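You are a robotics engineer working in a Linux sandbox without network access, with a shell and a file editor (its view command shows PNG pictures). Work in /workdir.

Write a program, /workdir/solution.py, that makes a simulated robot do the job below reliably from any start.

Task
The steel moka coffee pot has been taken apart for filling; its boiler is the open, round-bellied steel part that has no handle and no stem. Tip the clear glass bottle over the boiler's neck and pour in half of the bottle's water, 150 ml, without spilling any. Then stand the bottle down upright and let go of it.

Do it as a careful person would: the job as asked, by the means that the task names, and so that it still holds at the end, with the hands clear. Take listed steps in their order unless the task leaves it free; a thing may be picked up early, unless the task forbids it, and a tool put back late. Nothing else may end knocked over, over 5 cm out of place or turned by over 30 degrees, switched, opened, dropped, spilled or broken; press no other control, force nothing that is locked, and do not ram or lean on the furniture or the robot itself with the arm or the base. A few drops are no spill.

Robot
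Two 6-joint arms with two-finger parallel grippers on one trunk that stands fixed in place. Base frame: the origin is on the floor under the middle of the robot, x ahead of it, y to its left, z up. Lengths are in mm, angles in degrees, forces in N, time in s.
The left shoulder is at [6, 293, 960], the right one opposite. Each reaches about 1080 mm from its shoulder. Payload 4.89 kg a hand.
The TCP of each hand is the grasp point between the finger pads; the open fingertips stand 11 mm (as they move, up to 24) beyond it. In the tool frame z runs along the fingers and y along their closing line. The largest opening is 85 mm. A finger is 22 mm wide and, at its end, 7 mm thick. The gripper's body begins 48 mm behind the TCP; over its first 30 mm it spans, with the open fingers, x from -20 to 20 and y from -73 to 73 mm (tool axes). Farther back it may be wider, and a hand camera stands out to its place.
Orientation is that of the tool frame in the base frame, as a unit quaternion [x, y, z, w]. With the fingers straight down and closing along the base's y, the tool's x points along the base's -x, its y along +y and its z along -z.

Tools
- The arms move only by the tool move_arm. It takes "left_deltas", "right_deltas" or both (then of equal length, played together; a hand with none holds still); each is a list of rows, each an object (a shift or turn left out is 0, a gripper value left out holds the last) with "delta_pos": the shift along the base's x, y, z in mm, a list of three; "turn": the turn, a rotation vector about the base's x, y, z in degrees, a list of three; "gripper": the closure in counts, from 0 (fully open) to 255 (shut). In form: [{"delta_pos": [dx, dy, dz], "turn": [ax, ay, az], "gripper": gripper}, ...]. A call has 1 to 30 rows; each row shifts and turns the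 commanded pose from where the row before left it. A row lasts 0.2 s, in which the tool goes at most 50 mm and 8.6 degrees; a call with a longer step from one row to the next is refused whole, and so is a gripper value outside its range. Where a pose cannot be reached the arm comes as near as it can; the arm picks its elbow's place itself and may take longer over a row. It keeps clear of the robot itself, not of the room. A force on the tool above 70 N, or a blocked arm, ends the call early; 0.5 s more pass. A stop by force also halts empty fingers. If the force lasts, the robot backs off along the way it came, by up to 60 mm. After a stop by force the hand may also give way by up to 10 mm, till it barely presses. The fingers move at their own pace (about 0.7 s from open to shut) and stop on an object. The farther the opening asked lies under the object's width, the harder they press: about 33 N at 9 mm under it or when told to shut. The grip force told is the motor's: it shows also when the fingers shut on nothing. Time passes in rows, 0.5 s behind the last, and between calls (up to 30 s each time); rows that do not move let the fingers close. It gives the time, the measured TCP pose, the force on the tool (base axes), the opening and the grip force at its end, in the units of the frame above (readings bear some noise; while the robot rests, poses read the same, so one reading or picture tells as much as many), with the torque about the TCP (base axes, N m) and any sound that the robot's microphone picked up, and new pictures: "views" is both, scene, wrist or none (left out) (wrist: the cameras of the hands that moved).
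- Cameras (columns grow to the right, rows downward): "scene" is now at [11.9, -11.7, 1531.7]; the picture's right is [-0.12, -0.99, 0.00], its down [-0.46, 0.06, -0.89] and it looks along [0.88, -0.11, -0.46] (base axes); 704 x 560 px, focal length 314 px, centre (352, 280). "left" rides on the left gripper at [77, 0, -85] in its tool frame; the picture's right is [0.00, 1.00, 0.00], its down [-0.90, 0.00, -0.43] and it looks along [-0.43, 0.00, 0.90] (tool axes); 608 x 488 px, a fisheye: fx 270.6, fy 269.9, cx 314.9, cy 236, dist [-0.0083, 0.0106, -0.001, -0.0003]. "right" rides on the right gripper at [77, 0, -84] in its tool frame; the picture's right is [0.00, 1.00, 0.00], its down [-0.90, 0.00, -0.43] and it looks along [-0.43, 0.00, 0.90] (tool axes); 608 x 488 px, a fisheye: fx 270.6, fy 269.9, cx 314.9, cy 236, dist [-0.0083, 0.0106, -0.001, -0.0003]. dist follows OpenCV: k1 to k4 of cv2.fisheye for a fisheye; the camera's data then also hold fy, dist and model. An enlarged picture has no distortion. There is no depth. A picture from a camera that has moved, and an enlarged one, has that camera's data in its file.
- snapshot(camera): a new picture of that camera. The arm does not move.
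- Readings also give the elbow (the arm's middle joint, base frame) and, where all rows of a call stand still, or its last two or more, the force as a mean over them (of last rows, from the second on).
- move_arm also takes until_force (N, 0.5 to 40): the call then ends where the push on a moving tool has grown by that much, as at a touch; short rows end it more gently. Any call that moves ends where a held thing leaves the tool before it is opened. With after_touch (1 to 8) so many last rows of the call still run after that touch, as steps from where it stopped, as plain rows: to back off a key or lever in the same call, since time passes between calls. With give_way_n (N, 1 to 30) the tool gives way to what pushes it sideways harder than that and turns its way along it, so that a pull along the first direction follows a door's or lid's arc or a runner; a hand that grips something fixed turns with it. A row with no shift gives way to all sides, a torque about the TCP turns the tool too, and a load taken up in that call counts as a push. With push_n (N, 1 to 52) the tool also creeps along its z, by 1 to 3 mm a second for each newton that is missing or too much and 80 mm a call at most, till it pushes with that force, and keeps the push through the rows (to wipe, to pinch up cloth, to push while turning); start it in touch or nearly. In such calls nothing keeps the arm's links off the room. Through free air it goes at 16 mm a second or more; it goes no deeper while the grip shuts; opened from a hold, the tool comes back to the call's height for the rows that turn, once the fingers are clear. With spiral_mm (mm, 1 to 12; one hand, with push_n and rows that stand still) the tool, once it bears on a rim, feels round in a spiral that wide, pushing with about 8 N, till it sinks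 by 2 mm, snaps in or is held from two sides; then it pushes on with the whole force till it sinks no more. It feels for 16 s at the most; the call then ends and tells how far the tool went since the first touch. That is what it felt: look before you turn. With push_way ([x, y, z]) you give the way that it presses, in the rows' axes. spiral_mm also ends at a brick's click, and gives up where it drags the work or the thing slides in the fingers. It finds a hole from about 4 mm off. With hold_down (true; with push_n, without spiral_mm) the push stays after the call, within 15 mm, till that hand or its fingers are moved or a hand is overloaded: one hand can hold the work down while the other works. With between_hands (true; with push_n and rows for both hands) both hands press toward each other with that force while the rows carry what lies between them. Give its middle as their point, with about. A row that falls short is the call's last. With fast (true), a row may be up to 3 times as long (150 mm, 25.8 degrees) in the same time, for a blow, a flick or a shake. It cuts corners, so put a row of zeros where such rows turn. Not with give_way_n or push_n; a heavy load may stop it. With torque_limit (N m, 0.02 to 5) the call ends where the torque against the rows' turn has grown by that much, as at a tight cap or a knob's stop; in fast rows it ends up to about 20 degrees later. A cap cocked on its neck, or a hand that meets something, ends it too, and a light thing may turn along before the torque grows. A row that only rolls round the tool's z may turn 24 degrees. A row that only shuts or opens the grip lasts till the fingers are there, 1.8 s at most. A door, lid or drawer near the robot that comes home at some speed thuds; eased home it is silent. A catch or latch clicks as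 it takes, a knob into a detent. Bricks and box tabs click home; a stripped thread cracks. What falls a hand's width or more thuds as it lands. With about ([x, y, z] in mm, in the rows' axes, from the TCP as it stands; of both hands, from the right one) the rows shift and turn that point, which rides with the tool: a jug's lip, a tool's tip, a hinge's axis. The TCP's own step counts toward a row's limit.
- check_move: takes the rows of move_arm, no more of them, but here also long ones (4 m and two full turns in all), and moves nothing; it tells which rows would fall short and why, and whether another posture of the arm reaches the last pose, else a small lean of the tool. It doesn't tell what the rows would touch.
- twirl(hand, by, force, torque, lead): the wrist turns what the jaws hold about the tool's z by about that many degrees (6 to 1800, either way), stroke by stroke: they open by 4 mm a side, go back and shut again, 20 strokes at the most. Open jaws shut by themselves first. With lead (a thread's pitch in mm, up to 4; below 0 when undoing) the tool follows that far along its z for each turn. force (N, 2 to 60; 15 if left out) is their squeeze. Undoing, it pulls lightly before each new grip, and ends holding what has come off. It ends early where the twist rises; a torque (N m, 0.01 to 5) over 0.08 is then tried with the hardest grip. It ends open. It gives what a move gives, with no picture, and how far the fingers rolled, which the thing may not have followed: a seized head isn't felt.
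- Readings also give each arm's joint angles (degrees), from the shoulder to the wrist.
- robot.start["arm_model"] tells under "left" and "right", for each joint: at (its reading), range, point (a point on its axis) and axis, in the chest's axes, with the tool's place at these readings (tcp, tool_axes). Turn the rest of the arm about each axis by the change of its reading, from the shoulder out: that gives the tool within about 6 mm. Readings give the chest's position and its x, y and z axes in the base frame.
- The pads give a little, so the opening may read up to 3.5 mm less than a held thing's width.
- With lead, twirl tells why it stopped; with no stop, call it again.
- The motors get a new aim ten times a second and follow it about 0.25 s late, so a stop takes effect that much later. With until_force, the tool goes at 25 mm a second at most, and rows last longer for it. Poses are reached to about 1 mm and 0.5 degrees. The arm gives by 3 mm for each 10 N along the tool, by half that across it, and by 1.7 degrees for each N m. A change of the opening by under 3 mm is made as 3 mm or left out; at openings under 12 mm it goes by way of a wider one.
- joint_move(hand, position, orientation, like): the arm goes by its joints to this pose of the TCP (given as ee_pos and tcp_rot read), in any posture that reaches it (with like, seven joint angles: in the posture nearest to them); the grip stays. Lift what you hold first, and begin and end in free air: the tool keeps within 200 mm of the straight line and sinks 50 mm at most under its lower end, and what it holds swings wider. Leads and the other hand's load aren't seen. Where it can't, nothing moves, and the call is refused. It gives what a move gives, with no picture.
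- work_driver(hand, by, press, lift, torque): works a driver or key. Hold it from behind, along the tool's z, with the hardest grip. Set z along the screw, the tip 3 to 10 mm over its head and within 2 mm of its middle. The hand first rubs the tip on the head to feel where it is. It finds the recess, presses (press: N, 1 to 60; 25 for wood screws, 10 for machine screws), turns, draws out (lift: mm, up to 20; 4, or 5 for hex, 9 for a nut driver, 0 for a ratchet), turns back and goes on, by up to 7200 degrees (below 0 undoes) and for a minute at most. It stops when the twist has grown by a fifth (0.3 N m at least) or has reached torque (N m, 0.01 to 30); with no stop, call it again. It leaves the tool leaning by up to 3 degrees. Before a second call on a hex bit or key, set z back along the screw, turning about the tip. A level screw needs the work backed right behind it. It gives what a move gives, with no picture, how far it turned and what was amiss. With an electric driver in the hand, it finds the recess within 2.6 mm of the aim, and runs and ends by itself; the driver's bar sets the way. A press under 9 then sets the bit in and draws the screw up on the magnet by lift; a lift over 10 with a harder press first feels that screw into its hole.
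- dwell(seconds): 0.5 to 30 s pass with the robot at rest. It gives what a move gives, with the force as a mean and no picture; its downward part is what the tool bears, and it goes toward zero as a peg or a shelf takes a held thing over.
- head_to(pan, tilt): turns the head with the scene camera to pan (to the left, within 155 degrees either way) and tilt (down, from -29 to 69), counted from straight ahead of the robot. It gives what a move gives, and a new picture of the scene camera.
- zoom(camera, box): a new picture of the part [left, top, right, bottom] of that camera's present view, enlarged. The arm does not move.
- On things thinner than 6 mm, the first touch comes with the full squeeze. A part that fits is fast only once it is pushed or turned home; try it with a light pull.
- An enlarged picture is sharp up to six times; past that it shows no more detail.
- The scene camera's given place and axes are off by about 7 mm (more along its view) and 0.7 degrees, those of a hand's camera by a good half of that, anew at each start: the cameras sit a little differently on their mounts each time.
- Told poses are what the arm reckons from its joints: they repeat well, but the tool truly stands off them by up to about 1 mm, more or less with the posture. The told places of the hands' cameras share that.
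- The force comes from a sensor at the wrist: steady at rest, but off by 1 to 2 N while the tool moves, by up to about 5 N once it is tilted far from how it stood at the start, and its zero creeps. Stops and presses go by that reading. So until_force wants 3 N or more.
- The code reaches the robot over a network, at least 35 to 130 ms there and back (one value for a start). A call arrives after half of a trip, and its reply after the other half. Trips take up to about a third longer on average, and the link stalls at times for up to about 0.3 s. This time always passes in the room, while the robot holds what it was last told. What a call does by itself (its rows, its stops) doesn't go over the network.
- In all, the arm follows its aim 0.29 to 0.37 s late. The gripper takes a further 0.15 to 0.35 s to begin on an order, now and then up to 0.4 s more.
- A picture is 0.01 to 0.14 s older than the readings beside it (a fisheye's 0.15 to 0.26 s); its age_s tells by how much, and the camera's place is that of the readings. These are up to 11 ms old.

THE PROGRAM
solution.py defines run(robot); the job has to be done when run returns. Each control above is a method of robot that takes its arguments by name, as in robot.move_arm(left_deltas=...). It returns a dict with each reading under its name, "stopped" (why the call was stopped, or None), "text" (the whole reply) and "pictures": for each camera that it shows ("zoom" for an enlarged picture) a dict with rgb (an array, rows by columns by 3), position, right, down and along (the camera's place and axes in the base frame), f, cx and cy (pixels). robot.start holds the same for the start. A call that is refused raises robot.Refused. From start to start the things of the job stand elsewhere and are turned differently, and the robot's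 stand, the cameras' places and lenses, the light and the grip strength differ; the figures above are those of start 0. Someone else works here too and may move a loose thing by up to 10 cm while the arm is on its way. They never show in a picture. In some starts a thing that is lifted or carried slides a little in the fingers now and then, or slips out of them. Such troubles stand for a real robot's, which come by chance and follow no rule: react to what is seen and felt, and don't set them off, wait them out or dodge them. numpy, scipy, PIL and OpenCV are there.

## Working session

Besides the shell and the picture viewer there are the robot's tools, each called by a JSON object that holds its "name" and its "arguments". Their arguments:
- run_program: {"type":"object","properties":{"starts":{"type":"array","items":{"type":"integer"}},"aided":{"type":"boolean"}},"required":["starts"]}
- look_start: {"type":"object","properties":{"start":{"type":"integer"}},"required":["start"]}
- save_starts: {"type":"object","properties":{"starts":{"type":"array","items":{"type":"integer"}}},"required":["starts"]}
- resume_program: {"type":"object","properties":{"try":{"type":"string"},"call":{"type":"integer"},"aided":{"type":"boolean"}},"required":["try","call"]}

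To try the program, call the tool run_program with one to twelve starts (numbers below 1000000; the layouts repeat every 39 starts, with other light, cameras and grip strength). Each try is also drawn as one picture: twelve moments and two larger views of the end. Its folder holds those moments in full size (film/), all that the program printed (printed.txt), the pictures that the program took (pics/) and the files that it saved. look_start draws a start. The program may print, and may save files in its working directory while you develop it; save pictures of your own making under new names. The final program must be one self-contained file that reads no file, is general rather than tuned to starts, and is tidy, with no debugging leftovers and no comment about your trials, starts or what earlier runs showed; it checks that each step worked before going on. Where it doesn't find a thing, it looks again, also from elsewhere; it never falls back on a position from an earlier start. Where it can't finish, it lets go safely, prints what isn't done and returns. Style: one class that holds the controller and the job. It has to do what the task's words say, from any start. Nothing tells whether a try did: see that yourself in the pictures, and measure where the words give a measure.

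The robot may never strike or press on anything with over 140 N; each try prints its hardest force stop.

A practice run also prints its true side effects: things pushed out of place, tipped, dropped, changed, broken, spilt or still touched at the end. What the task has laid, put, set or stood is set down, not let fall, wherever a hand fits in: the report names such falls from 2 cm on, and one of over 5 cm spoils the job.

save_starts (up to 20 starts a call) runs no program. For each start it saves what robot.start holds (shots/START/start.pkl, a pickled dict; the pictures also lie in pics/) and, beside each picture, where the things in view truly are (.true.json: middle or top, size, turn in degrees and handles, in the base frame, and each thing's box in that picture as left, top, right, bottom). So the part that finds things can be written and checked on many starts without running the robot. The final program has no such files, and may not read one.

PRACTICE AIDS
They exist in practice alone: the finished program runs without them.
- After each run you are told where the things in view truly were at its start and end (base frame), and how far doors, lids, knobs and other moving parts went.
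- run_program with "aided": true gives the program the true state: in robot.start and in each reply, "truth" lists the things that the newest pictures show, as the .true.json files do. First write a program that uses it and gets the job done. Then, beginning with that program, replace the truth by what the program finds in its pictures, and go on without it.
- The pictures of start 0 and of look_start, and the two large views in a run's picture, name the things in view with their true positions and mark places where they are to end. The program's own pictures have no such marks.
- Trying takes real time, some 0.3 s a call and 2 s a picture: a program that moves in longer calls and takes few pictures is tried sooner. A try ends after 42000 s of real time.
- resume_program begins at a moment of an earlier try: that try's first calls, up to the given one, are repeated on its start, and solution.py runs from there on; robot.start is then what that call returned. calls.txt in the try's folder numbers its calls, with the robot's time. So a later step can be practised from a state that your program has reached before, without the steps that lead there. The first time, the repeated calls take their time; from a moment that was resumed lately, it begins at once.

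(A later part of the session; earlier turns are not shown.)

View /tmp/m0.png

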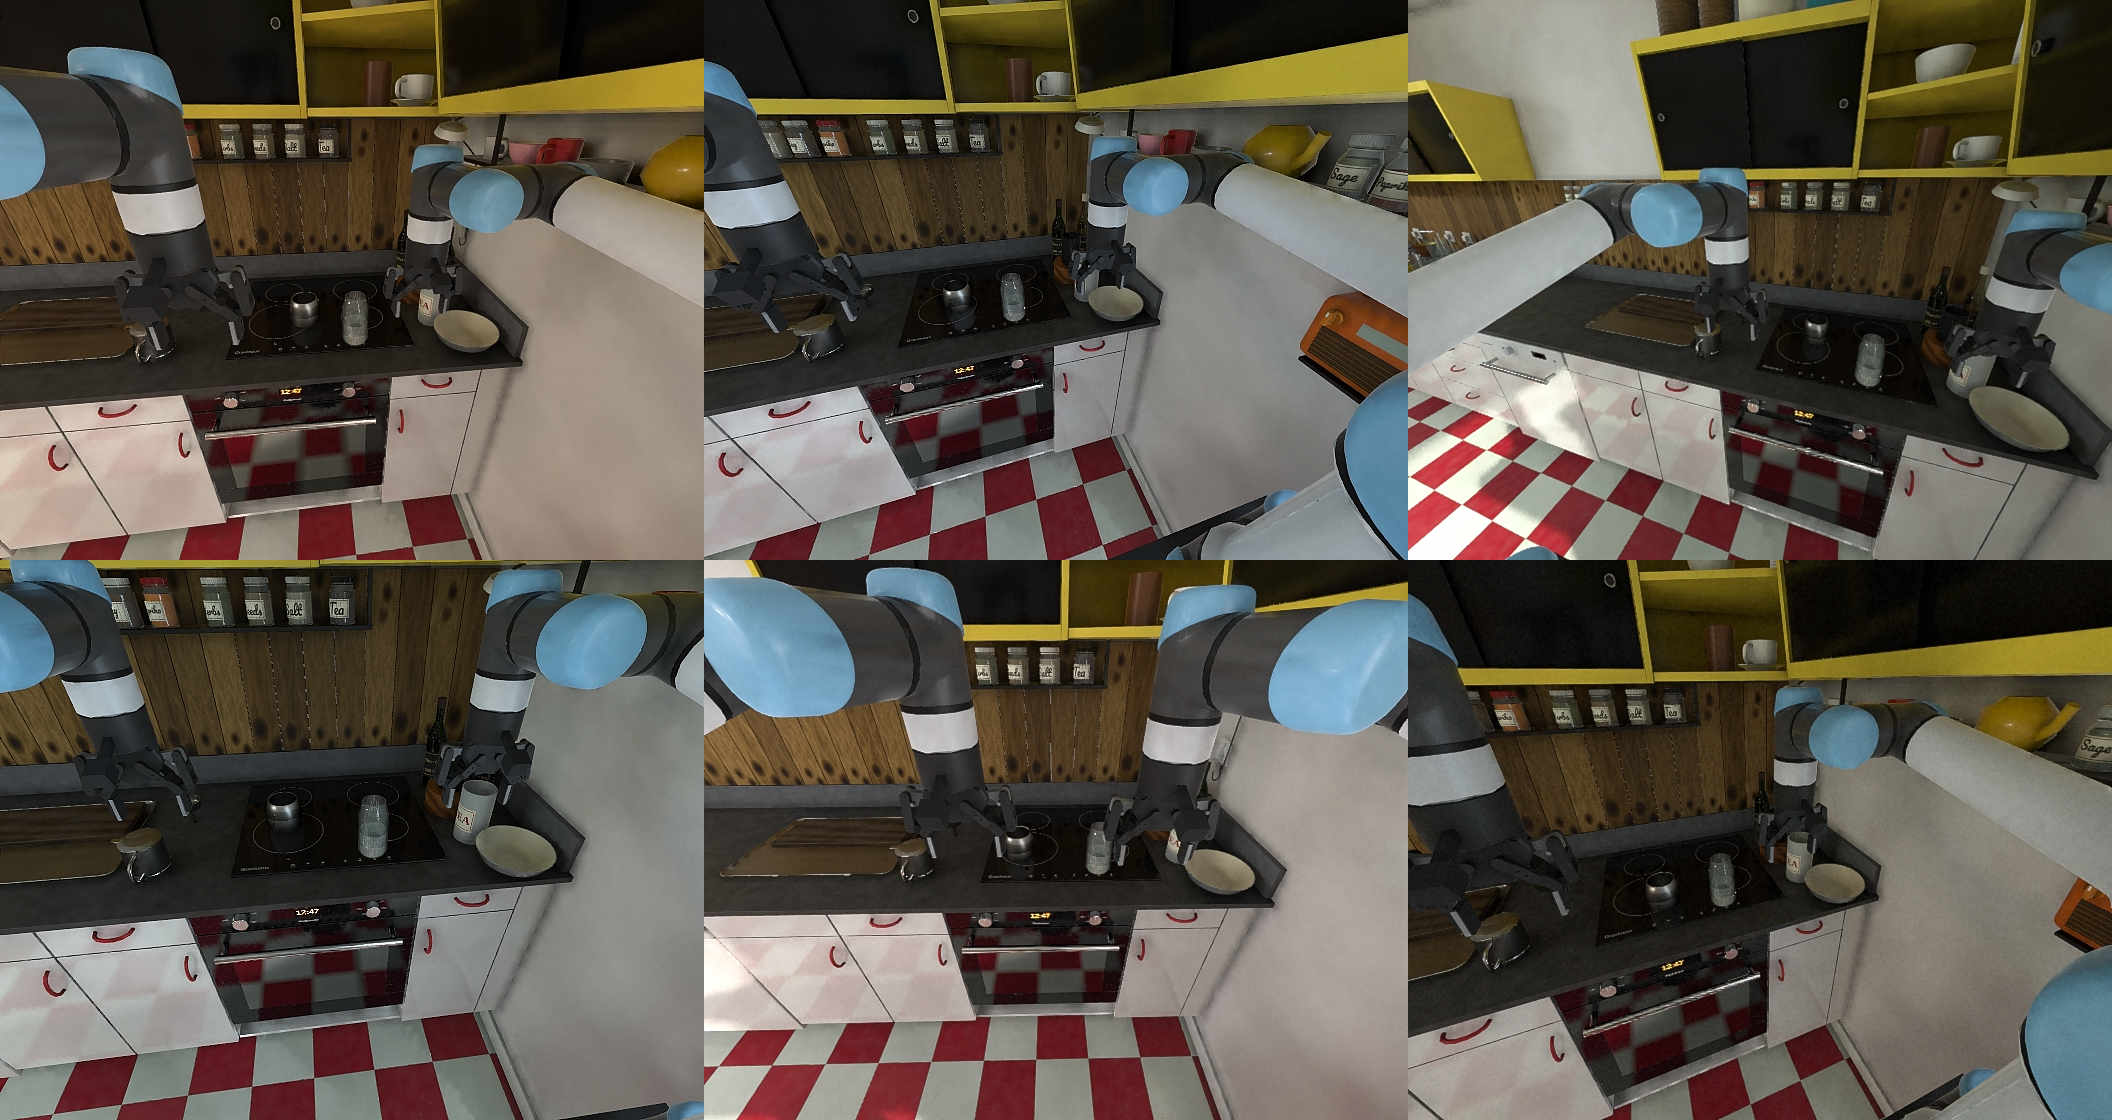

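View /tmp/m1.png

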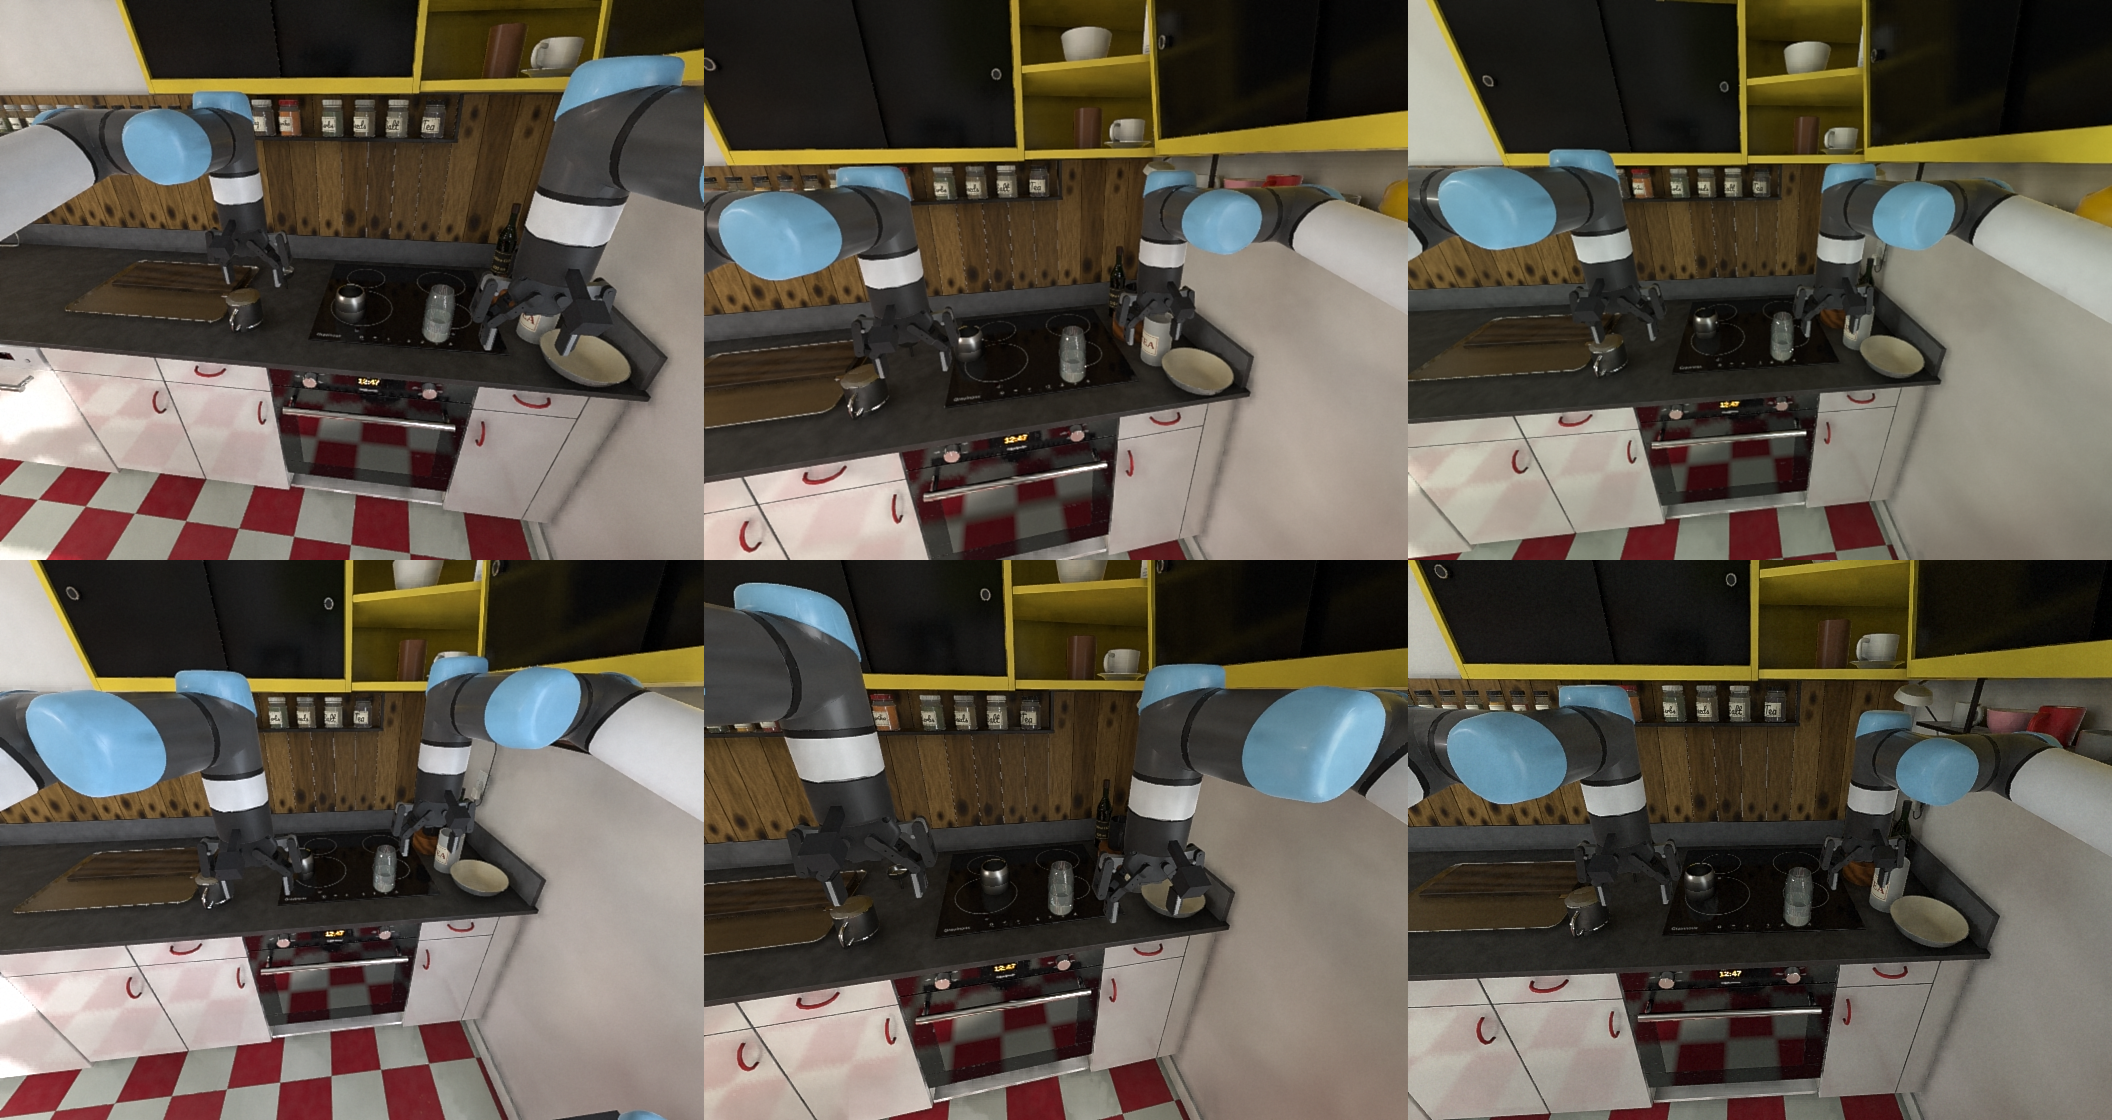

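View /tmp/m2.png

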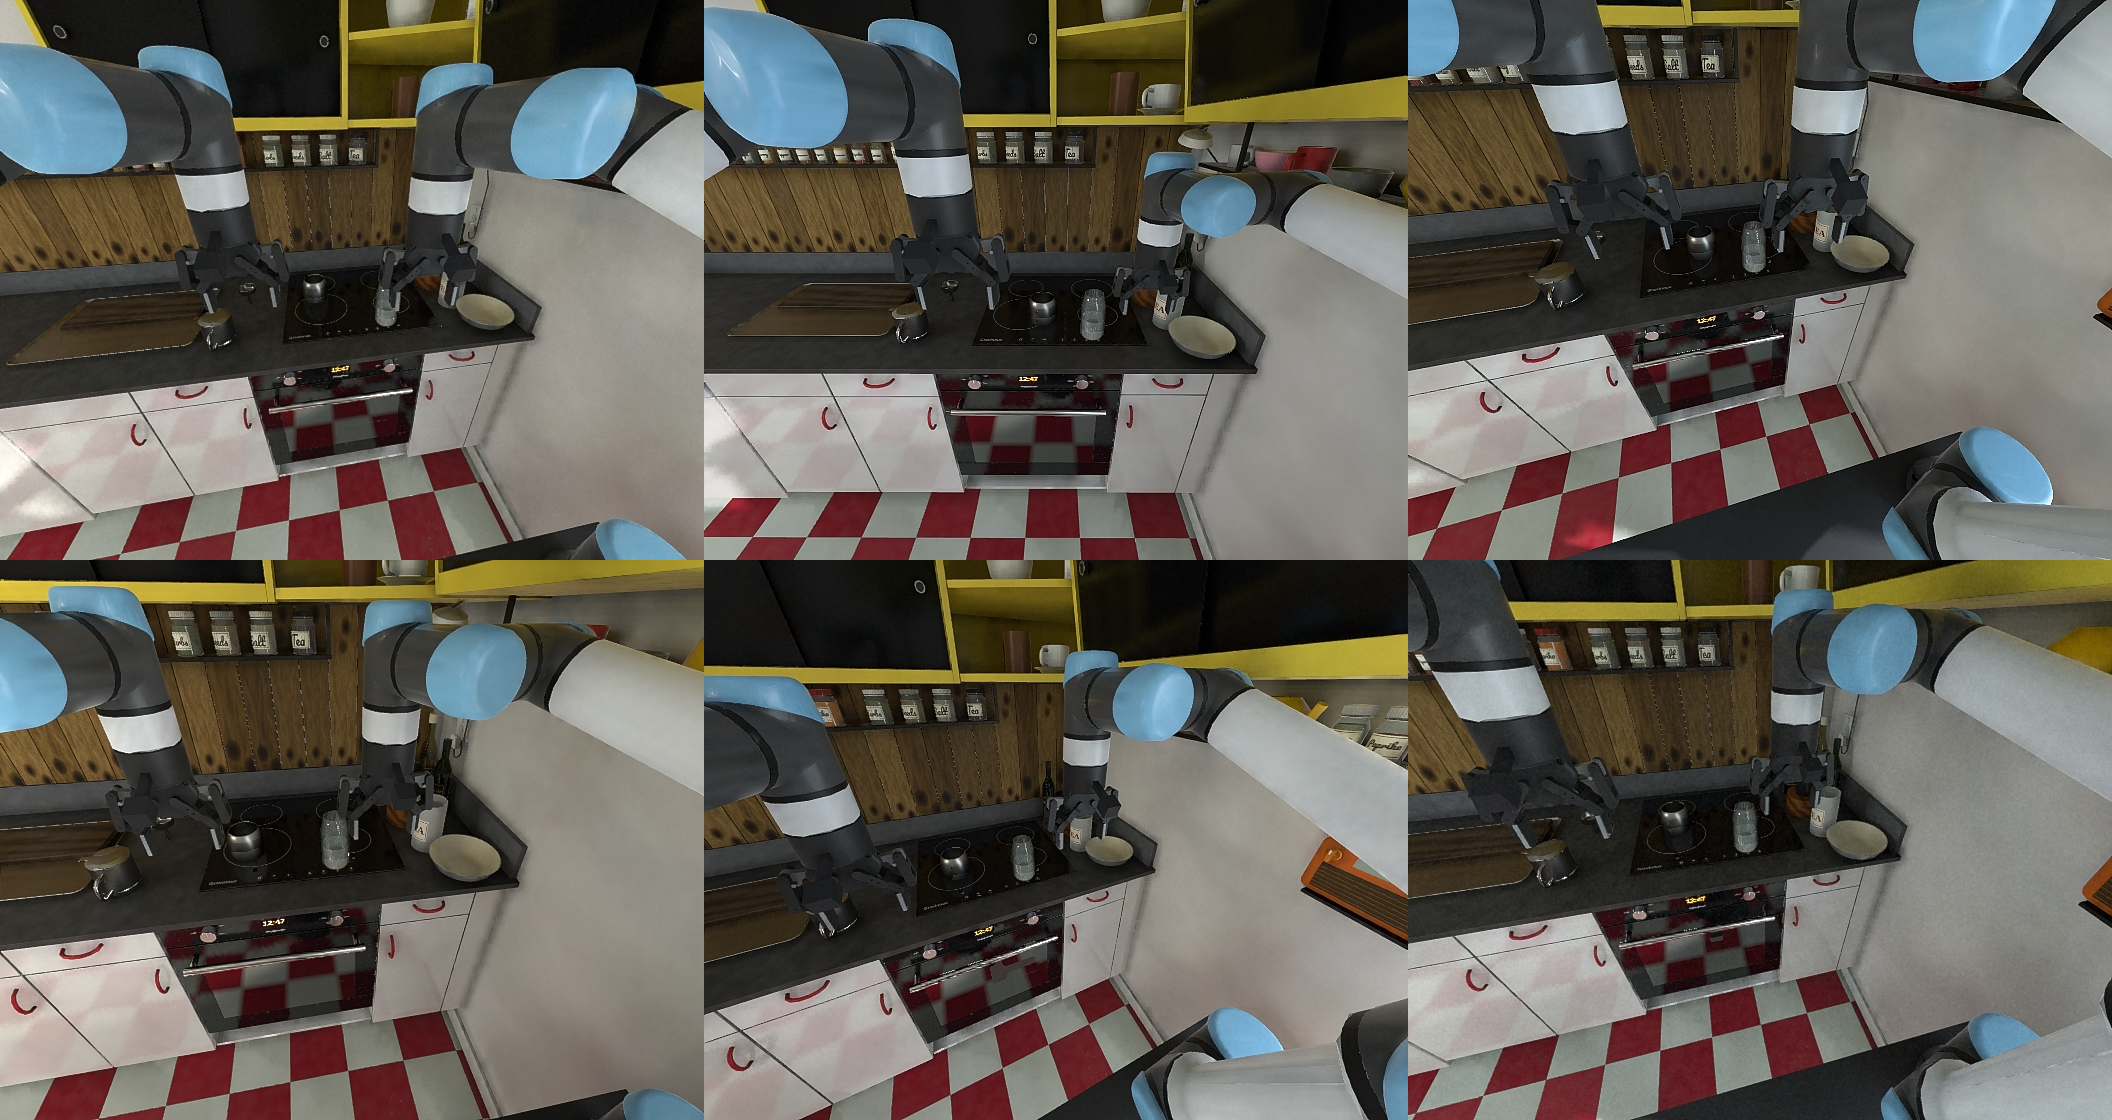

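```bash
mkdir -p /workdir/dev; cd /workdir; cat > dev/kin.py <<'E'
import numpy as np, pickle
from scipy.spatial.transform import Rotation as R
from scipy.optimize import least_squares
class Arm:
    def __init__(s, start, side):
        m=start['arm_model'][side]
        s.at=np.array(m['at']); s.pt=np.array(m['point'])+start['chest position']; s.ax=np.array(m['axis'])
        s.tcp=np.array(m['tcp'])+start['chest position']; s.R0=np.array(m['tool_axes']).T; s.rng=np.array(m['range'])
    def fk(s,q,pts=False):
        Rm=np.eye(3); t=np.zeros(3); P=[]
        for i in range(7):
            P.append(Rm@s.pt[i]+t)
            if not s.ax[i].any(): continue
            r=R.from_rotvec(s.ax[i]/np.linalg.norm(s.ax[i])*np.radians(q[i]-s.at[i])).as_matrix()
            t=t+Rm@(s.pt[i]-r@s.pt[i]); Rm=Rm@r
        if pts: return Rm@s.tcp+t, Rm@s.R0, np.array(P)
        return Rm@s.tcp+t, Rm@s.R0
    def ik(s,p,Rt,q0):
        idx=[0,1,3,4,5,6]
        def f(x):
            q=np.zeros(7); q[idx]=x
            a,b=s.fk(q)
            return np.r_[a-p, 300*R.from_matrix(b@Rt.T).as_rotvec()]
        r=least_squares(f,np.array(q0,float)[idx])
        q=np.zeros(7); q[idx]=r.x
        return q, np.linalg.norm(r.fun)
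def tool(yaw,pitch,roll=0):
    # camera on top, z forward, pitched down by pitch
    B=np.array([[0,0,1],[0,-1,0],[1,0,0]],float)
    return R.from_euler('ZY',[yaw,pitch],degrees=True).as_matrix()@B@R.from_euler('z',roll,degrees=True).as_matrix()
if __name__=='__main__':
    np.set_printoptions(precision=0,suppress=True,linewidth=150)
    st=pickle.load(open('shots/0/start.pkl','rb'))
    A=Arm(st,'right')
    for name,p,Rt in [('pre',[600,-170,1000],tool(15,0)),('grasp',[780,-150,980],tool(15,0)),('grasp',[780,-150,980],tool(15,20)),('pour',[960,0,1050],tool(20,0,-80)),('pour',[1000,50,1050],tool(20,0,-80))]:
        for q0 in ([10,20,0,90,-8,-90,0],[10,20,0,90,172,90,170],[10,20,0,90,172,90,-170]):
            q,e=A.ik(np.array(p),Rt,q0)
            print(name,q,round(e,1),A.fk(q,True)[2][3:].tolist().__repr__()[:0],A.fk(q,True)[2][3:].ravel())
E
python3 dev/kin.py
```

```text
pre [ 10.   8.   0. 128.  46. -85.  -0.] 0.0  [ 117. -403. 1381.  387. -358. 1100.  366. -233. 1100.  463. -207. 1000.]
pre [  9.  40.   0. 131. 261.  84. 180.] 0.0  [ 326. -368. 1287.  387. -358.  900.  366. -233.  900.  463. -207. 1000.]
pre [   9.   40.    0.  131.  261.   84. -180.] 0.0  [ 326. -368. 1287.  387. -358.  900.  366. -233.  900.  463. -207. 1000.]
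grasp [  8.  30.   0. 100.  40. -83.  -0.] 0.0  [ 266. -382. 1330.  565. -338. 1080.  546. -213. 1080.  643. -187.  980.]
grasp [  8.  51.   0. 101. 242.  83. 180.] 0.0  [ 386. -365. 1228.  565. -338.  880.  546. -213.  880.  643. -187.  980.]
grasp [   8.   51.    0.  101.  242.   83. -180.] 0.0  [ 386. -365. 1228.  565. -338.  880.  546. -213.  880.  643. -187.  980.]
grasp [  9.  29.   0.  87.   6. -84.  -2.] 0.0  [ 266. -382. 1330.  613. -329. 1157.  594. -204. 1157.  651. -185. 1029.]
grasp [  9.  39.   0. 106. 215.  84. 178.] 0.0  [ 323. -373. 1290.  545. -340.  969.  526. -214.  969.  651. -185. 1029.]
grasp [   9.   39.    0.  106.  215.   84. -182.] 0.0  [ 323. -373. 1290.  545. -340.  969.  526. -214.  969.  651. -185. 1029.]
pour [ 16.  56.   0.  41.   7. -86. -80.] 0.0  [ 395. -314. 1199.  768. -205. 1150.  733.  -83. 1150.  827.  -49. 1050.]
pour [ 16.  67.   0.  50. 207.  86. 100.] 0.0  [ 433. -303. 1127.  768. -205.  950.  733.  -83.  950.  827.  -49. 1050.]
pour [  16.   67.    0.   50.  207.   86. -260.] 0.0  [ 433. -303. 1127.  768. -205.  950.  733.  -83.  950.  827.  -49. 1050.]
pour [ 19.  77.   0.  -0. -13. -89. -80.] 4.6  [ 449. -279. 1058.  810. -155. 1148.  769.  -35. 1147.  863.   -1. 1048.]
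pour [ 19.  79.   0.  23. 193.  89. 100.] 0.0  [ 453. -277. 1038.  814. -153.  950.  773.  -33.  950.  867.    1. 1050.]
pour [  19.   79.    0.   23.  193.   89. -260.] 0.0  [ 453. -277. 1038.  814. -153.  950.  773.  -33.  950.  867.    1. 1050.]
```

```bash
cd /workdir; cat > dev/xlib.py <<'E'
import numpy as np, pickle, time
from scipy.spatial.transform import Rotation as R
np.set_printoptions(precision=2,suppress=True,linewidth=160)
def tool(yaw,pitch,roll=0):
    B=np.array([[0,0,1],[0,-1,0],[1,0,0]],float)
    return R.from_euler('ZY',[yaw,pitch],degrees=True)*R.from_matrix(B)*R.from_euler('z',roll,degrees=True)
class X:
    def __init__(s,robot):
        s.r=robot; s.last=robot.start; s.n=0; s.pics=[]
    def call(s,name,**k):
        o=getattr(s.r,name)(**k)
        if 'right_ee_pos' in o: s.last=o
        if o.get('stopped'): print('STOPPED',name,o['stopped'])
        for c,p in (o.get('pictures') or {}).items():
            s.pics.append((name,c,p,{a:b for a,b in s.last.items() if a not in('pictures','text','arm_model')}))
        return o
    def pose(s,h): return np.array(s.last[h+'_ee_pos']),R.from_quat(s.last[h+'_tcp_rot'])
    def go(s,h,p,rot=None,step=40,ang=7,grip=None,**k):
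        p0,r0=s.pose(h); d=np.array(p,float)-p0
        rv=np.zeros(3) if rot is None else (rot*r0.inv()).as_rotvec(degrees=True)
        n=max(1,int(np.ceil(max(np.linalg.norm(d)/step,np.linalg.norm(rv)/ang))))
        row={'delta_pos':(d/n).tolist(),'turn':(rv/n).tolist()}
        if grip is not None: row['gripper']=grip
        while n>0:
            m=min(n,30); n-=m
            o=s.call('move_arm',**{h+'_deltas':[row]*m},**k)
            if o.get('stopped'): break
        return o
    def truth(s,name):
        t=s.r.start['truth']
        t=t['things'] if isinstance(t,dict) else t
        return [a for a in t if a['name']==name][0]
    def proj(s,pic,P):
        d=np.asarray(P,float)-pic['position']
        v=np.array([d@pic['right'],d@pic['down'],d@pic['along']])
        if pic.get('model')=='fisheye':
            r=np.hypot(v[0],v[1]); th=np.arctan2(r,v[2]); k=pic['dist']
            td=th*(1+k[0]*th**2+k[1]*th**4+k[2]*th**6+k[3]*th**8)
            return np.array([pic['cx']+pic['f']*td*v[0]/r,pic['cy']+pic['fy']*td*v[1]/r])
        return np.array([pic['cx']+pic['f']*v[0]/v[2],pic['cy']+pic['f']*v[1]/v[2]])
    def zoomat(s,cam,pic,P,half):
        u,v=s.proj(pic,P)
        return s.call('zoom',camera=cam,box=[int(u-half),int(v-half),int(u+half),int(v+half)])
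    def save(s): pickle.dump(s.pics,open('pics.pkl','wb'))
E
cat > dev/e1.py <<'E'
def run(robot):
    x=X(robot)
    print(robot.start['truth'])
    b=np.array(x.truth('soda flask')['centre']); m=np.array(x.truth('moka pot')['centre'])
    x.go('left',[380,380,1250])
    o=x.call('joint_move',hand='right',position=[540,-300,1100],orientation=tool(10,10).as_quat().tolist(),like=[5,5,0,120,30,-85,0])
    print(o['text'])
    o=x.call('head_to',pan=0,tilt=33); sc=o['pictures']['scene']
    o=x.zoomat('scene',sc,b,45); print(o['text'], {k:v for k,v in o['pictures']['zoom'].items() if k!='rgb'}, o['pictures']['zoom']['rgb'].shape)
    x.zoomat('scene',sc,m,45)
    x.zoomat('scene',sc,[900,200,900],160)
    d=tool(15,0).apply([0,0,1])
    o=x.go('right',[b[0]-150*d[0],b[1]-150*d[1],985],tool(15,0),views='both'); print(o['text'])
    x.zoomat('right',o['pictures']['right'],b,130)
    o=x.go('right',[b[0]-80*d[0],b[1]-80*d[1],985],tool(15,0),views='both'); print(o['text'])
    o=x.call('dwell',seconds=2); print(o['text'])
    o=x.go('left',[m[0]-170,m[1]+60,1130],views='both'); print(o['text'])
    x.zoomat('left',o['pictures']['left'],m,80)
    x.save()
E
cat dev/xlib.py dev/e1.py > solution.py
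```

```text
(no output)
```

{"name": "run_program", "arguments": {"starts": [0], "aided": true}}

```text
start 0: the program ran to its end; ended at 17 s after 12 calls; force stops 0; side effects: radio volume was changed; picture: runs/003_start0/film.png
truly, at the start (base frame, mm): soda flask middle [819.0, -115.0, 977.0], turned 23.0 degrees; moka pot middle [951.0, 45.0, 940.0], turned 27.0 degrees; ramekin middle [560.0, -535.0, 1442.0], turned 180.0 degrees; hob two zone key middle [794.0, -60.0, 896.0], slid to -0.0 (shut 0.0, open 2.0); espresso cup middle [665.0, -517.0, 1457.0], turned 105.0 degrees; teapot middle [409.0, -535.0, 1465.0], turned -20.0 degrees; oven temperature dial middle [694.0, -80.0, 807.0], turned to -0.0 degrees (shut 0.0, open 260.0)
truly, at the end (base frame, mm): soda flask middle [819.0, -115.0, 977.0], turned 23.0 degrees; moka pot middle [951.0, 45.0, 940.0], turned 27.0 degrees; hob four zone key middle [794.0, -140.0, 894.0], slid to 1.5 (shut 0.0, open 2.0); hob three zone key middle [794.0, -100.0, 894.0], slid to 1.5 (shut 0.0, open 2.0); hob two zone key middle [794.0, -60.0, 896.0], slid to -0.0 (shut 0.0, open 2.0); hob one zone key middle [794.0, -20.0, 896.0], slid to -0.0 (shut 0.0, open 2.0); oven temperature dial middle [694.0, -80.0, 807.0], turned to -0.0 degrees (shut 0.0, open 260.0); hob plus key middle [794.0, 40.0, 896.0], slid to -0.0 (shut 0.0, open 2.0); hob power key middle [794.0, 120.0, 896.0], slid to -0.0 (shut 0.0, open 2.0); hob minus key middle [794.0, 80.0, 896.0], slid to -0.0 (shut 0.0, open 2.0); open caddy middle [912.0, -400.0, 970.0], turned -170.0 degrees; serving dish middle [777.0, -460.0, 918.0], turned 180.0 degrees; narrow drawer middle [911.0, -356.0, 785.0], slid to 0.0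 (shut 0.0, open 405.0); oven mode dial middle [694.0, 260.0, 807.0], turned to 0.0 degrees (shut 0.0, open 270.0); moka pot lid middle [830.0, 491.0, 992.0], turned to -0.0 degrees (shut 0.0, open 105.0); black jug middle [1062.0, -383.0, 1025.0], turned 160.0 degrees
truly, parts that move: hob two zone key slides from 0 (shut) to 2 (open) mm: -0 at the start, -0 to -0 on the way, -0 at the end; oven temperature dial turns from 0 (shut) to 260 (open) degrees: -0 at the start, -0 to -0 on the way, -0 at the end; hob four zone key slides from 0 (shut) to 2 (open) mm: 1.5 at the start, 1.5 to 1.5 on the way, 1.5 at the end; hob three zone key slides from 0 (shut) to 2 (open) mm: 1.5 at the start, 1.5 to 1.5 on the way, 1.5 at the end; hob one zone key slides from 0 (shut) to 2 (open) mm: -0 at the start, -0 to -0 on the way, -0 at the end; hob plus key slides from 0 (shut) to 2 (open) mm: -0 at the start, -0 to -0 on the way, -0 at the end; hob minus key slides from 0 (shut) to 2 (open) mm: -0 at the start, -0 to -0 on the way, -0 at the end; hob power key slides from 0 (shut) to 2 (open) mm: -0 at the start, -0 to -0 on the way, -0 at the end
ad pan, tilt: [0.0, 33.0]
stops so far: 1
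time_s: 10.3
left_ee_pos: [379.5, 380.8, 1250.0]
left_tcp_rot: [0.001, 1.0, 0.0, 0.0]
left_ft_force: [-0.3, 0.3, 0.1]
left_ft_torque: [-0.03, -0.05, 0.0]
left_grip_width: 85.1
left_grip_force: 0.1
left_joint angles: [-17.6, -23.9, 0.0, 92.4, 68.5, 90.0, -17.6]
left_elbow: [-102.0, 361.1, 1348.9]
right_ee_pos: [742.0, -135.5, 985.0]
right_tcp_rot: [0.703, 0.089, 0.699, -0.093]
right_ft_force: [-1.9, -2.8, 8.2]
right_ft_torque: [-0.3, 1.18, 0.35]
right_grip_width: 85.1
right_grip_force: 0.0
right_joint angles: [10.9, 25.9, 0.0, 104.9, 40.6, -86.1, 0.3]
right_elbow: [240.8, -378.2, 1342.1]
right joints allow a turn about the tool's z of: [170.0, -170.0]
chest position: [0.0, 0.3, 960.0]
chest axes: [[1.0, 0.0001, -0.0001], [-0.0001, 1.0, -0.0001], [0.0001, 0.0001, 1.0]]
head pan, tilt: [0.0, 33.0]
stops so far: 1
time_s: 13.0
left_ee_pos: [379.4, 380.6, 1250.0]
left_tcp_rot: [0.001, 1.0, 0.0, 0.0]
left_ft_force: [-0.2, 0.1, 0.0]
left_mean force: [-0.15, 0.17, 0.02]
left_ft_torque: [-0.01, -0.04, 0.0]
left_grip_width: 85.1
left_grip_force: 0.1
left_joint angles: [-17.5, -23.9, 0.0, 92.4, 68.5, 90.0, -17.6]
left_elbow: [-102.0, 361.1, 1348.9]
right_ee_pos: [742.2, -135.6, 984.8]
right_tcp_rot: [0.703, 0.09, 0.699, -0.093]
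right_ft_force: [-1.6, -3.6, 8.3]
right_mean force: [-1.71, -3.42, 8.35]
right_ft_torque: [-0.33, 1.21, 0.46]
right_grip_width: 85.1
right_grip_force: 0.1
right_joint angles: [10.9, 26.0, 0.0, 104.9, 40.5, -86.1, 0.3]
right_elbow: [240.8, -378.2, 1342.1]
chest position: [-0.1, 0.2, 960.0]
chest axes: [[1.0, 0.0, 0.0], [0.0, 1.0, 0.0], [0.0, 0.0, 1.0]]
head pan, tilt: [0.0, 33.0]
stops so far: 1
time_s: 16.4
left_ee_pos: [781.0, 105.1, 1130.3]
left_tcp_rot: [0.001, 1.0, 0.001, -0.001]
left_ft_force: [-0.2, -0.2, -0.5]
left_ft_torque: [0.01, -0.04, 0.01]
left_grip_width: 85.1
left_grip_force: 0.0
left_joint angles: [13.8, 44.9, 0.0, 28.6, 73.4, 90.1, 13.7]
left_elbow: [350.0, 342.0, 1260.9]
right_ee_pos: [742.2, -135.7, 984.8]
right_tcp_rot: [0.703, 0.09, 0.699, -0.093]
right_ft_force: [-1.8, -3.6, 8.3]
right_ft_torque: [-0.33, 1.2, 0.47]
right_grip_width: 85.1
right_grip_force: 0.1
right_joint angles: [10.9, 26.0, 0.0, 104.8, 40.5, -86.1, 0.3]
right_elbow: [240.8, -378.2, 1342.1]
left joints allow a turn about the tool's z of: [180.0, -160.0]
chest position: [0.0, 0.1, 960.0]
chest axes: [[1.0, -0.0001, -0.0001], [0.0001, 1.0, 0.0001], [0.0001, -0.0001, 1.0]]
head pan, tilt: [0.0, 33.0]
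stops so far: 1
```

```bash
cd /workdir; ls -R runs/003_start0 | head -60; cat runs/003_start0/calls.txt | cut -c1-250; head -c 5500 runs/003_start0/printed.txt | tail -c 4300
```

```text
runs/003_start0:
calls.txt
film
film.png
pics
pics.pkl
printed.txt
solution.py

runs/003_start0/film:
00_0s.png
01_5s.png
02_5s.png
03_7s.png
04_7s.png
05_9s.png
06_9s.png
07_10s.png
08_10s.png
09_16s.png
10_16s.png
11_17s.png

runs/003_start0/pics:
000_left.json
000_left.png
000_right.json
000_right.png
000_scene.json
000_scene.png
004_scene.json
004_scene.png
005_zoom.json
005_zoom.png
006_zoom.json
006_zoom.png
007_zoom.json
007_zoom.png
008_right.json
008_right.png
008_scene.json
008_scene.png
009_zoom.json
009_zoom.png
010_right.json
010_right.png
010_scene.json
010_scene.png
012_left.json
012_left.png
012_scene.json
012_scene.png
013_zoom.json
013_zoom.png
1 2.0 s move_arm
2 5.4 s joint_move
3 6.6 s head_to
4 6.8 s zoom
5 6.9 s zoom
6 7.0 s zoom
7 9.0 s move_arm
8 9.2 s zoom
9 10.3 s move_arm
10 13.0 s dwell
11 16.4 s move_arm
12 16.5 s zoom
as blocked; the commanded pose is now the measured one
time_s: 5.4
left_ee_pos: [379.5, 380.3, 1250.1]
left_tcp_rot: [0.001, 1.0, 0.0, 0.0]
left_ft_force: [0.0, -0.2, -0.1]
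left_ft_torque: [0.02, 0.0, -0.01]
left_grip_width: 85.1
left_grip_force: 0.0
left_joint angles: [-17.5, -23.9, 0.0, 92.4, 68.5, 90.0, -17.6]
left_elbow: [-102.1, 362.0, 1349.1]
right_ee_pos: [548.2, -202.6, 1177.1]
right_tcp_rot: [0.654, 0.23, 0.696, -0.189]
right_ft_force: [-3.9, -2.6, 6.2]
right_ft_torque: [-0.52, 0.75, 0.02]
right_grip_width: 85.1
right_grip_force: 0.1
right_joint angles: [-11.0, -15.8, 0.0, 120.9, 18.3, -44.5, -1.8]
right_elbow: [-52.0, -391.1, 1369.2]
the right forearm leant on something, up to 24 N
chest position: [-0.1, 0.2, 960.0]
chest axes: [[1.0, 0.0, 0.0], [0.0, 1.0, 0.0], [0.0, 0.0, 1.0]]
head pan, tilt: [-6.8, 27.6]
stops so far: 1
stopped (right hand): the arm was blocked; the commanded pose is now the measured one
6.22 times; it has an f, cx and cy of its own {'position': array([  10. ,   -0.1, 1522.6]), 'right': array([-0., -1.,  0.]), 'down': array([-0.54,  0.  , -0.84]), 'along': array([ 0.84, -0.  , -0.54]), 'f': 1952.7, 'cx': 128.0, 'cy': 248.9, 'age_s': 0.025} (560, 704, 3)
time_s: 9.0
left_ee_pos: [379.4, 380.8, 1250.0]
left_tcp_rot: [0.001, 1.0, 0.0, 0.0]
left_ft_force: [-0.2, 0.0, 0.0]
left_ft_torque: [0.0, -0.03, 0.0]
left_grip_width: 85.1
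left_grip_force: 0.1
left_joint angles: [-17.5, -23.9, 0.0, 92.4, 68.5, 90.0, -17.6]
left_elbow: [-102.0, 361.1, 1348.9]
right_ee_pos: [674.0, -154.0, 984.6]
right_tcp_rot: [0.699, 0.097, 0.702, -0.091]
right_ft_force: [-2.1, -2.8, 7.9]
right_ft_torque: [-0.31, 1.15, 0.35]
right_grip_width: 85.1
right_grip_force: 0.1
right_joint angles: [9.9, 18.4, 0.0, 117.1, 45.7, -84.6, -0.4]
right_elbow: [190.9, -390.0, 1362.8]
right joints allow a turn about the tool's z of: [170.0, -170.0]
chest position: [-0.1, 0.3, 960.0]
chest axes: [[1.0, 0.0001, 0.0], [-0.0001, 1.0, -0.0001], [0.0, 0.0001, 1.0]]
head pan, tilt: [0.0, 33.0]
stops so far: 1
time_s: 10.3
left_ee_pos: [379.5, 380.8, 1250.0]
left_tcp_rot: [0.001, 1.0, 0.0, 0.0]
left_ft_force: [-0.3, 0.3, 0.1]
left_ft_torque: [-0.03, -0.05, 0.0]
left_grip_width: 85.1
left_grip_force: 0.1
left_joint angles: [-17.6, -23.9, 0.0, 92.4, 68.5, 90.0, -17.6]
left_elbow: [-102.0, 361.1, 1348.9]
right_ee_pos: [742.0, -135.5, 985.0]
right_tcp_rot: [0.703, 0.089, 0.699, -0.093]
right_ft_force: [-1.9, -2.8, 8.2]
right_ft_torque: [-0.3, 1.18, 0.35]
right_grip_width: 85.1
right_grip_force: 0.0
right_joint angles: [10.9, 25.9, 0.0, 104.9, 40.6, -86.1, 0.3]
right_elbow: [240.8, -378.2, 1342.1]
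right joints allow a turn about the tool's z of: [170.0, -170.0]
chest position: [0.0, 0.3, 960.0]
chest axes: [[1.0, 0.0001, -0.0001], [-0.0001, 1.0, -0.0001], [0.0001, 0.0001, 1.0]]
head pan, tilt: [0.0, 33.0]
stops so far: 1
time_s: 13.0
left_ee_pos: [379.4, 380.6, 1250.0]
left_tcp_rot: [0.001, 1.0, 0.0, 0.0]
left_ft_force: [-0.2, 0.1, 0.0]
left_mean force: [-0.15, 0.17, 0.02]
left_ft_torque: [-0.01, -0.04, 0.0]
left_grip_width: 85.1
left_grip_force: 0.1
left_joint angles: [-17.5, -23.9, 0.0, 92.4, 68.5, 90.0, -17.6]
left_elbow: [-102.0, 361.1, 1348.9]
right_ee_pos: [742.2, -135.6, 984.8]
right_tcp_rot: [0.703, 0.09, 0.699, -0.093]
right_ft_force: [-1.6, -3.6, 8.3]
right_mean force: [-1.71, -3.42, 8.35]
right_ft_torque: [-0.33, 1.21, 0.46]
right_grip_width: 85.1
right_grip_force: 0.1
right_joint angles: [10.9, 26.0, 0.0, 104.9, 40.5, -86.1, 0.3]
right_elbow: [240.8, -378.2, 1342.1]
chest position: [-0.1, 0.2, 960.0]
chest axes: [[1.0, 0.0, 0.0], [0.0, 1.0, 0.0], [0.0, 0.0, 1.0]]
head pan, tilt: [0.0, 33.0]
stops so far: 1
time_s: 16.4
left_ee_pos: [781.0, 105.1, 1130.3]
left_tcp_rot: [0.001, 1.0, 0.001, -0.001]
left_ft_force: [-0.2, -0.2, -0.5]
left_ft_torque: [0.01, -0.04, 0.01]
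left_grip_width: 85.1
left_grip_force: 0.0
left_joint angles: [13.8, 44.9, 0.0, 28.6, 73.4, 90.1, 13.7]
left_elbow: [350.0, 342.0, 1260.9]
right_ee_pos: [742.2, -135.7, 984.8]
right_tcp_rot: [0.703, 0.09, 0.699, -0.093]
right_ft_force: [-1.8, -3.6, 8.3]
right_ft_torque: [-0.33, 1.2, 0.47]
right_grip_width: 85.1
right_grip_force: 0.1
right_joint angles: [10.9, 26.0, 0.0, 104.8, 40.5, -86.1, 0.3]
right_elbow: [240.8, -378.2, 1342.1]
left joints allow a turn about the tool's z of: [180.
```

View /workdir/runs/003_start0/film.png

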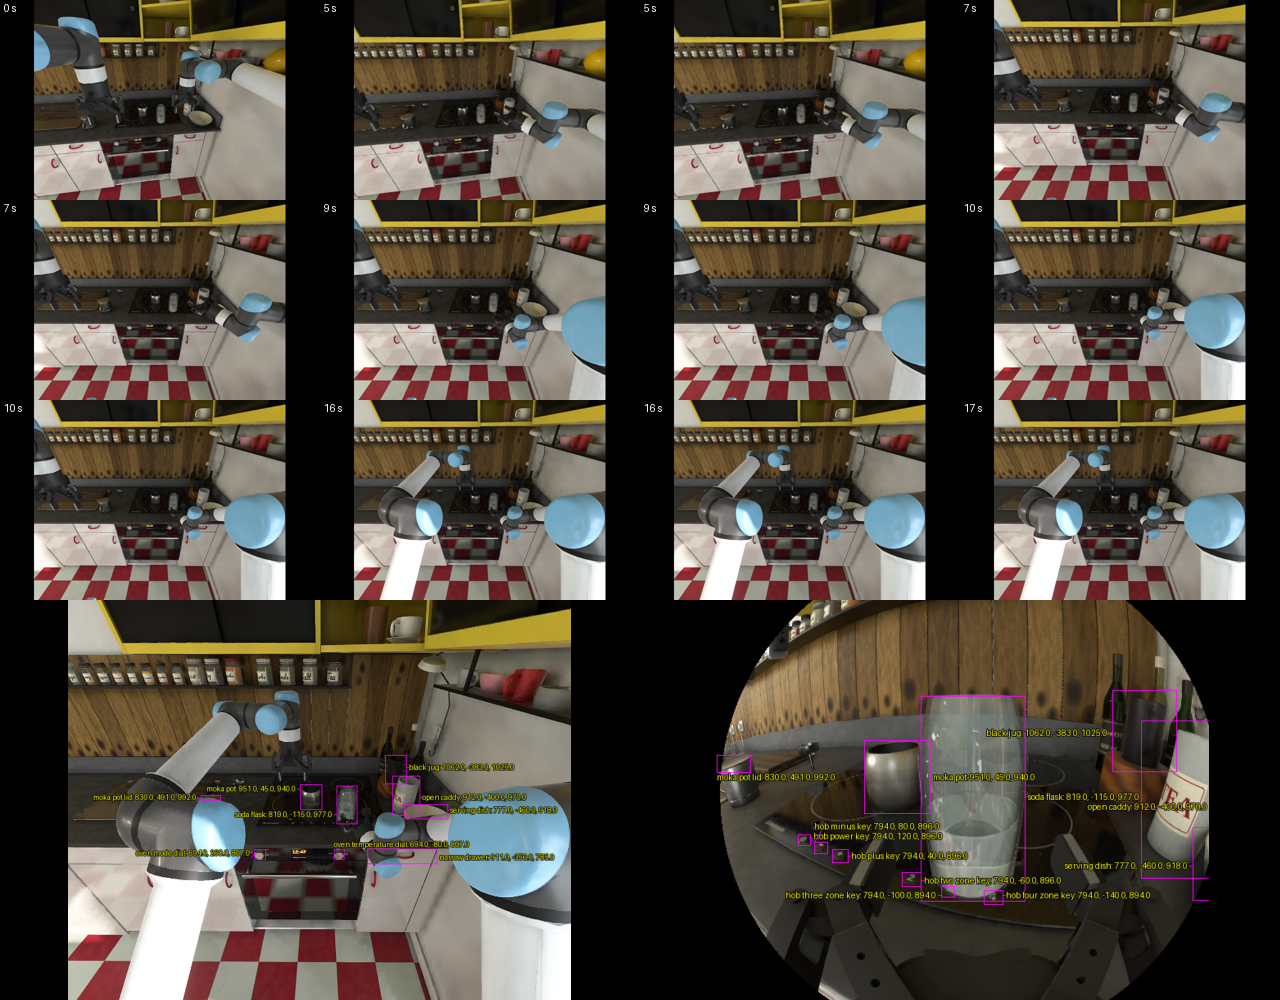

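```bash
cd /workdir/runs/003_start0/pics; python3 -c "
from PIL import Image
import numpy as np
a=[np.array(Image.open(f)) for f in ['005_zoom.png','006_zoom.png','007_zoom.png','009_zoom.png']]
Image.fromarray(np.vstack([np.hstack(a[:2]),np.hstack(a[2:])])[...,:3]).save('/tmp/a.png')
a=[np.array(Image.open(f)) for f in ['008_right.png','010_right.png','012_left.png']]
z=np.array(Image.open('013_zoom.png').resize((608,488)))
Image.fromarray(np.vstack([np.hstack(a[:2]),np.hstack([a[2],z])])[...,:3]).save('/tmp/b.png')
"; cat 005_zoom.json 009_zoom.json; head -c 1300 ../printed.txt
```

```text
{"position": [10.0, -0.1, 1522.6], "right": [-0.0005, -1.0, 0.0], "down": [-0.544, 0.0003, -0.8391], "along": [0.8391, -0.0004, -0.544], "f": 1952.7, "cx": 128.0, "cy": 248.9, "age_s": 0.025}{"position": [592.6, -175.4, 1060.2], "right": [0.2641, -0.9644, 0.0075], "down": [-0.4107, -0.1196, -0.9039], "along": [0.8727, 0.2357, -0.4277], "f": 505.8, "cx": 300.8, "cy": 379.4, "age_s": 0.19}[{'name': 'soda flask', 'centre': [819.0, -115.0, 977.0], 'size': [80.0, 76.0, 162.0], 'yaw': 23.0, 'tilt': 0, 'foot_top_z': [896.0, 1058.0]}, {'name': 'moka pot', 'centre': [951.0, 45.0, 940.0], 'size': [106.0, 101.0, 88.0], 'yaw': 27.0, 'tilt': 0, 'foot_top_z': [896.0, 984.0]}, {'name': 'ramekin', 'centre': [560.0, -535.0, 1442.0], 'size': [86.0, 82.0, 40.0], 'yaw': 180.0, 'tilt': 0, 'foot_top_z': [1422.0, 1462.0]}, {'name': 'hob two zone key', 'centre': [794.0, -60.0, 896.0], 'handles': [[794.0, -60.0, 898.0]], 'moves': 'slides', 'axis': [0.0, 0.0, -1.0], 'now': -0.0, 'shut_open': [0.0, 2.0]}, {'name': 'espresso cup', 'centre': [665.0, -517.0, 1457.0], 'size': [103.0, 64.0, 70.0], 'yaw': 105.0, 'tilt': 0, 'foot_top_z': [1422.0, 1492.0], 'handles': [[654.0, -474.0, 1462.0]]}, {'name': 'teapot', 'centre':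 [409.0, -535.0, 1465.0], 'size': [185.0, 112.0, 87.0], 'yaw': -20.0, 'tilt': 0, 'foot_top_z': [1422.0, 1509.0]}, {'name': 'oven temperature dial', 'centre': [694.0, -80.0, 807.0], 'handles': [[691.0, -80.0, 807.0]], 'moves': 'turns', 'axis': [1.0, 0.0, 0.0], 'pivot': [705.0, -80.0, 807.0], 'now': -0.0, 'shut_open': [0.0, 260.0]}]
STOPPED joint_move stopped (right hand): the arm was blocked; the commanded pose is now the measured one
time_s: 5.4
left_ee_pos: [379.5, 380.3, 1250.Traceback (most recent call last):
  File "<string>", line 5, in <module>
    Image.fromarray(np.vstack([np.hstack(a[:2]),np.hstack(a[2:])])[...,:3]).save('/tmp/a.png')
                                                ~~~~~~~~~^^^^^^^
    return _nx.concatenate(arrs, 1, dtype=dtype, casting=casting)
           ~~~~~~~~~~~~~~~^^^^^^^^^^^^^^^^^^^^^^^^^^^^^^^^^^^^^^^
ValueError: all the input array dimensions except for the concatenation axis must match exactly, but along dimension 0, the array at index 0 has size 560 and the array at index 1 has size 608
```

View /tmp/a.png

```text
The path /tmp/a.png does not exist. Please provide a valid path.
```

View /tmp/b.png

```text
The path /tmp/b.png does not exist. Please provide a valid path.
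```

```bash
cd /workdir; cat > dev/mont.py <<'E'
import sys, numpy as np
from PIL import Image, ImageDraw
def mont(ims,out,cols=2,w=None,labels=None):
    ims=[(Image.open(i) if isinstance(i,str) else Image.fromarray(i)).convert('RGB') for i in ims]
    if w: ims=[i.resize((w,int(i.height*w/i.width)),Image.LANCZOS) for i in ims]
    W=max(i.width for i in ims); H=max(i.height for i in ims); rows=-(-len(ims)//cols)
    M=Image.new('RGB',(W*cols,H*rows))
    for k,i in enumerate(ims):
        M.paste(i,(k%cols*W,k//cols*H))
        if labels: ImageDraw.Draw(M).text((k%cols*W+4,k//cols*H+4),str(labels[k]),fill=(255,255,0))
    M.save(out)
if __name__=='__main__':
    mont(sys.argv[4:],sys.argv[1],int(sys.argv[2]),int(sys.argv[3]) or None,[a.split('/')[-1] for a in sys.argv[4:]])
E
P=runs/003_start0/pics; python3 dev/mont.py /tmp/a.png 2 0 $P/005_zoom.png $P/006_zoom.png $P/007_zoom.png $P/009_zoom.png;  python3 dev/mont.py /tmp/b.png 2 608 $P/008_right.png $P/010_right.png $P/012_left.png $P/013_zoom.png
```

```text
(no output)
```

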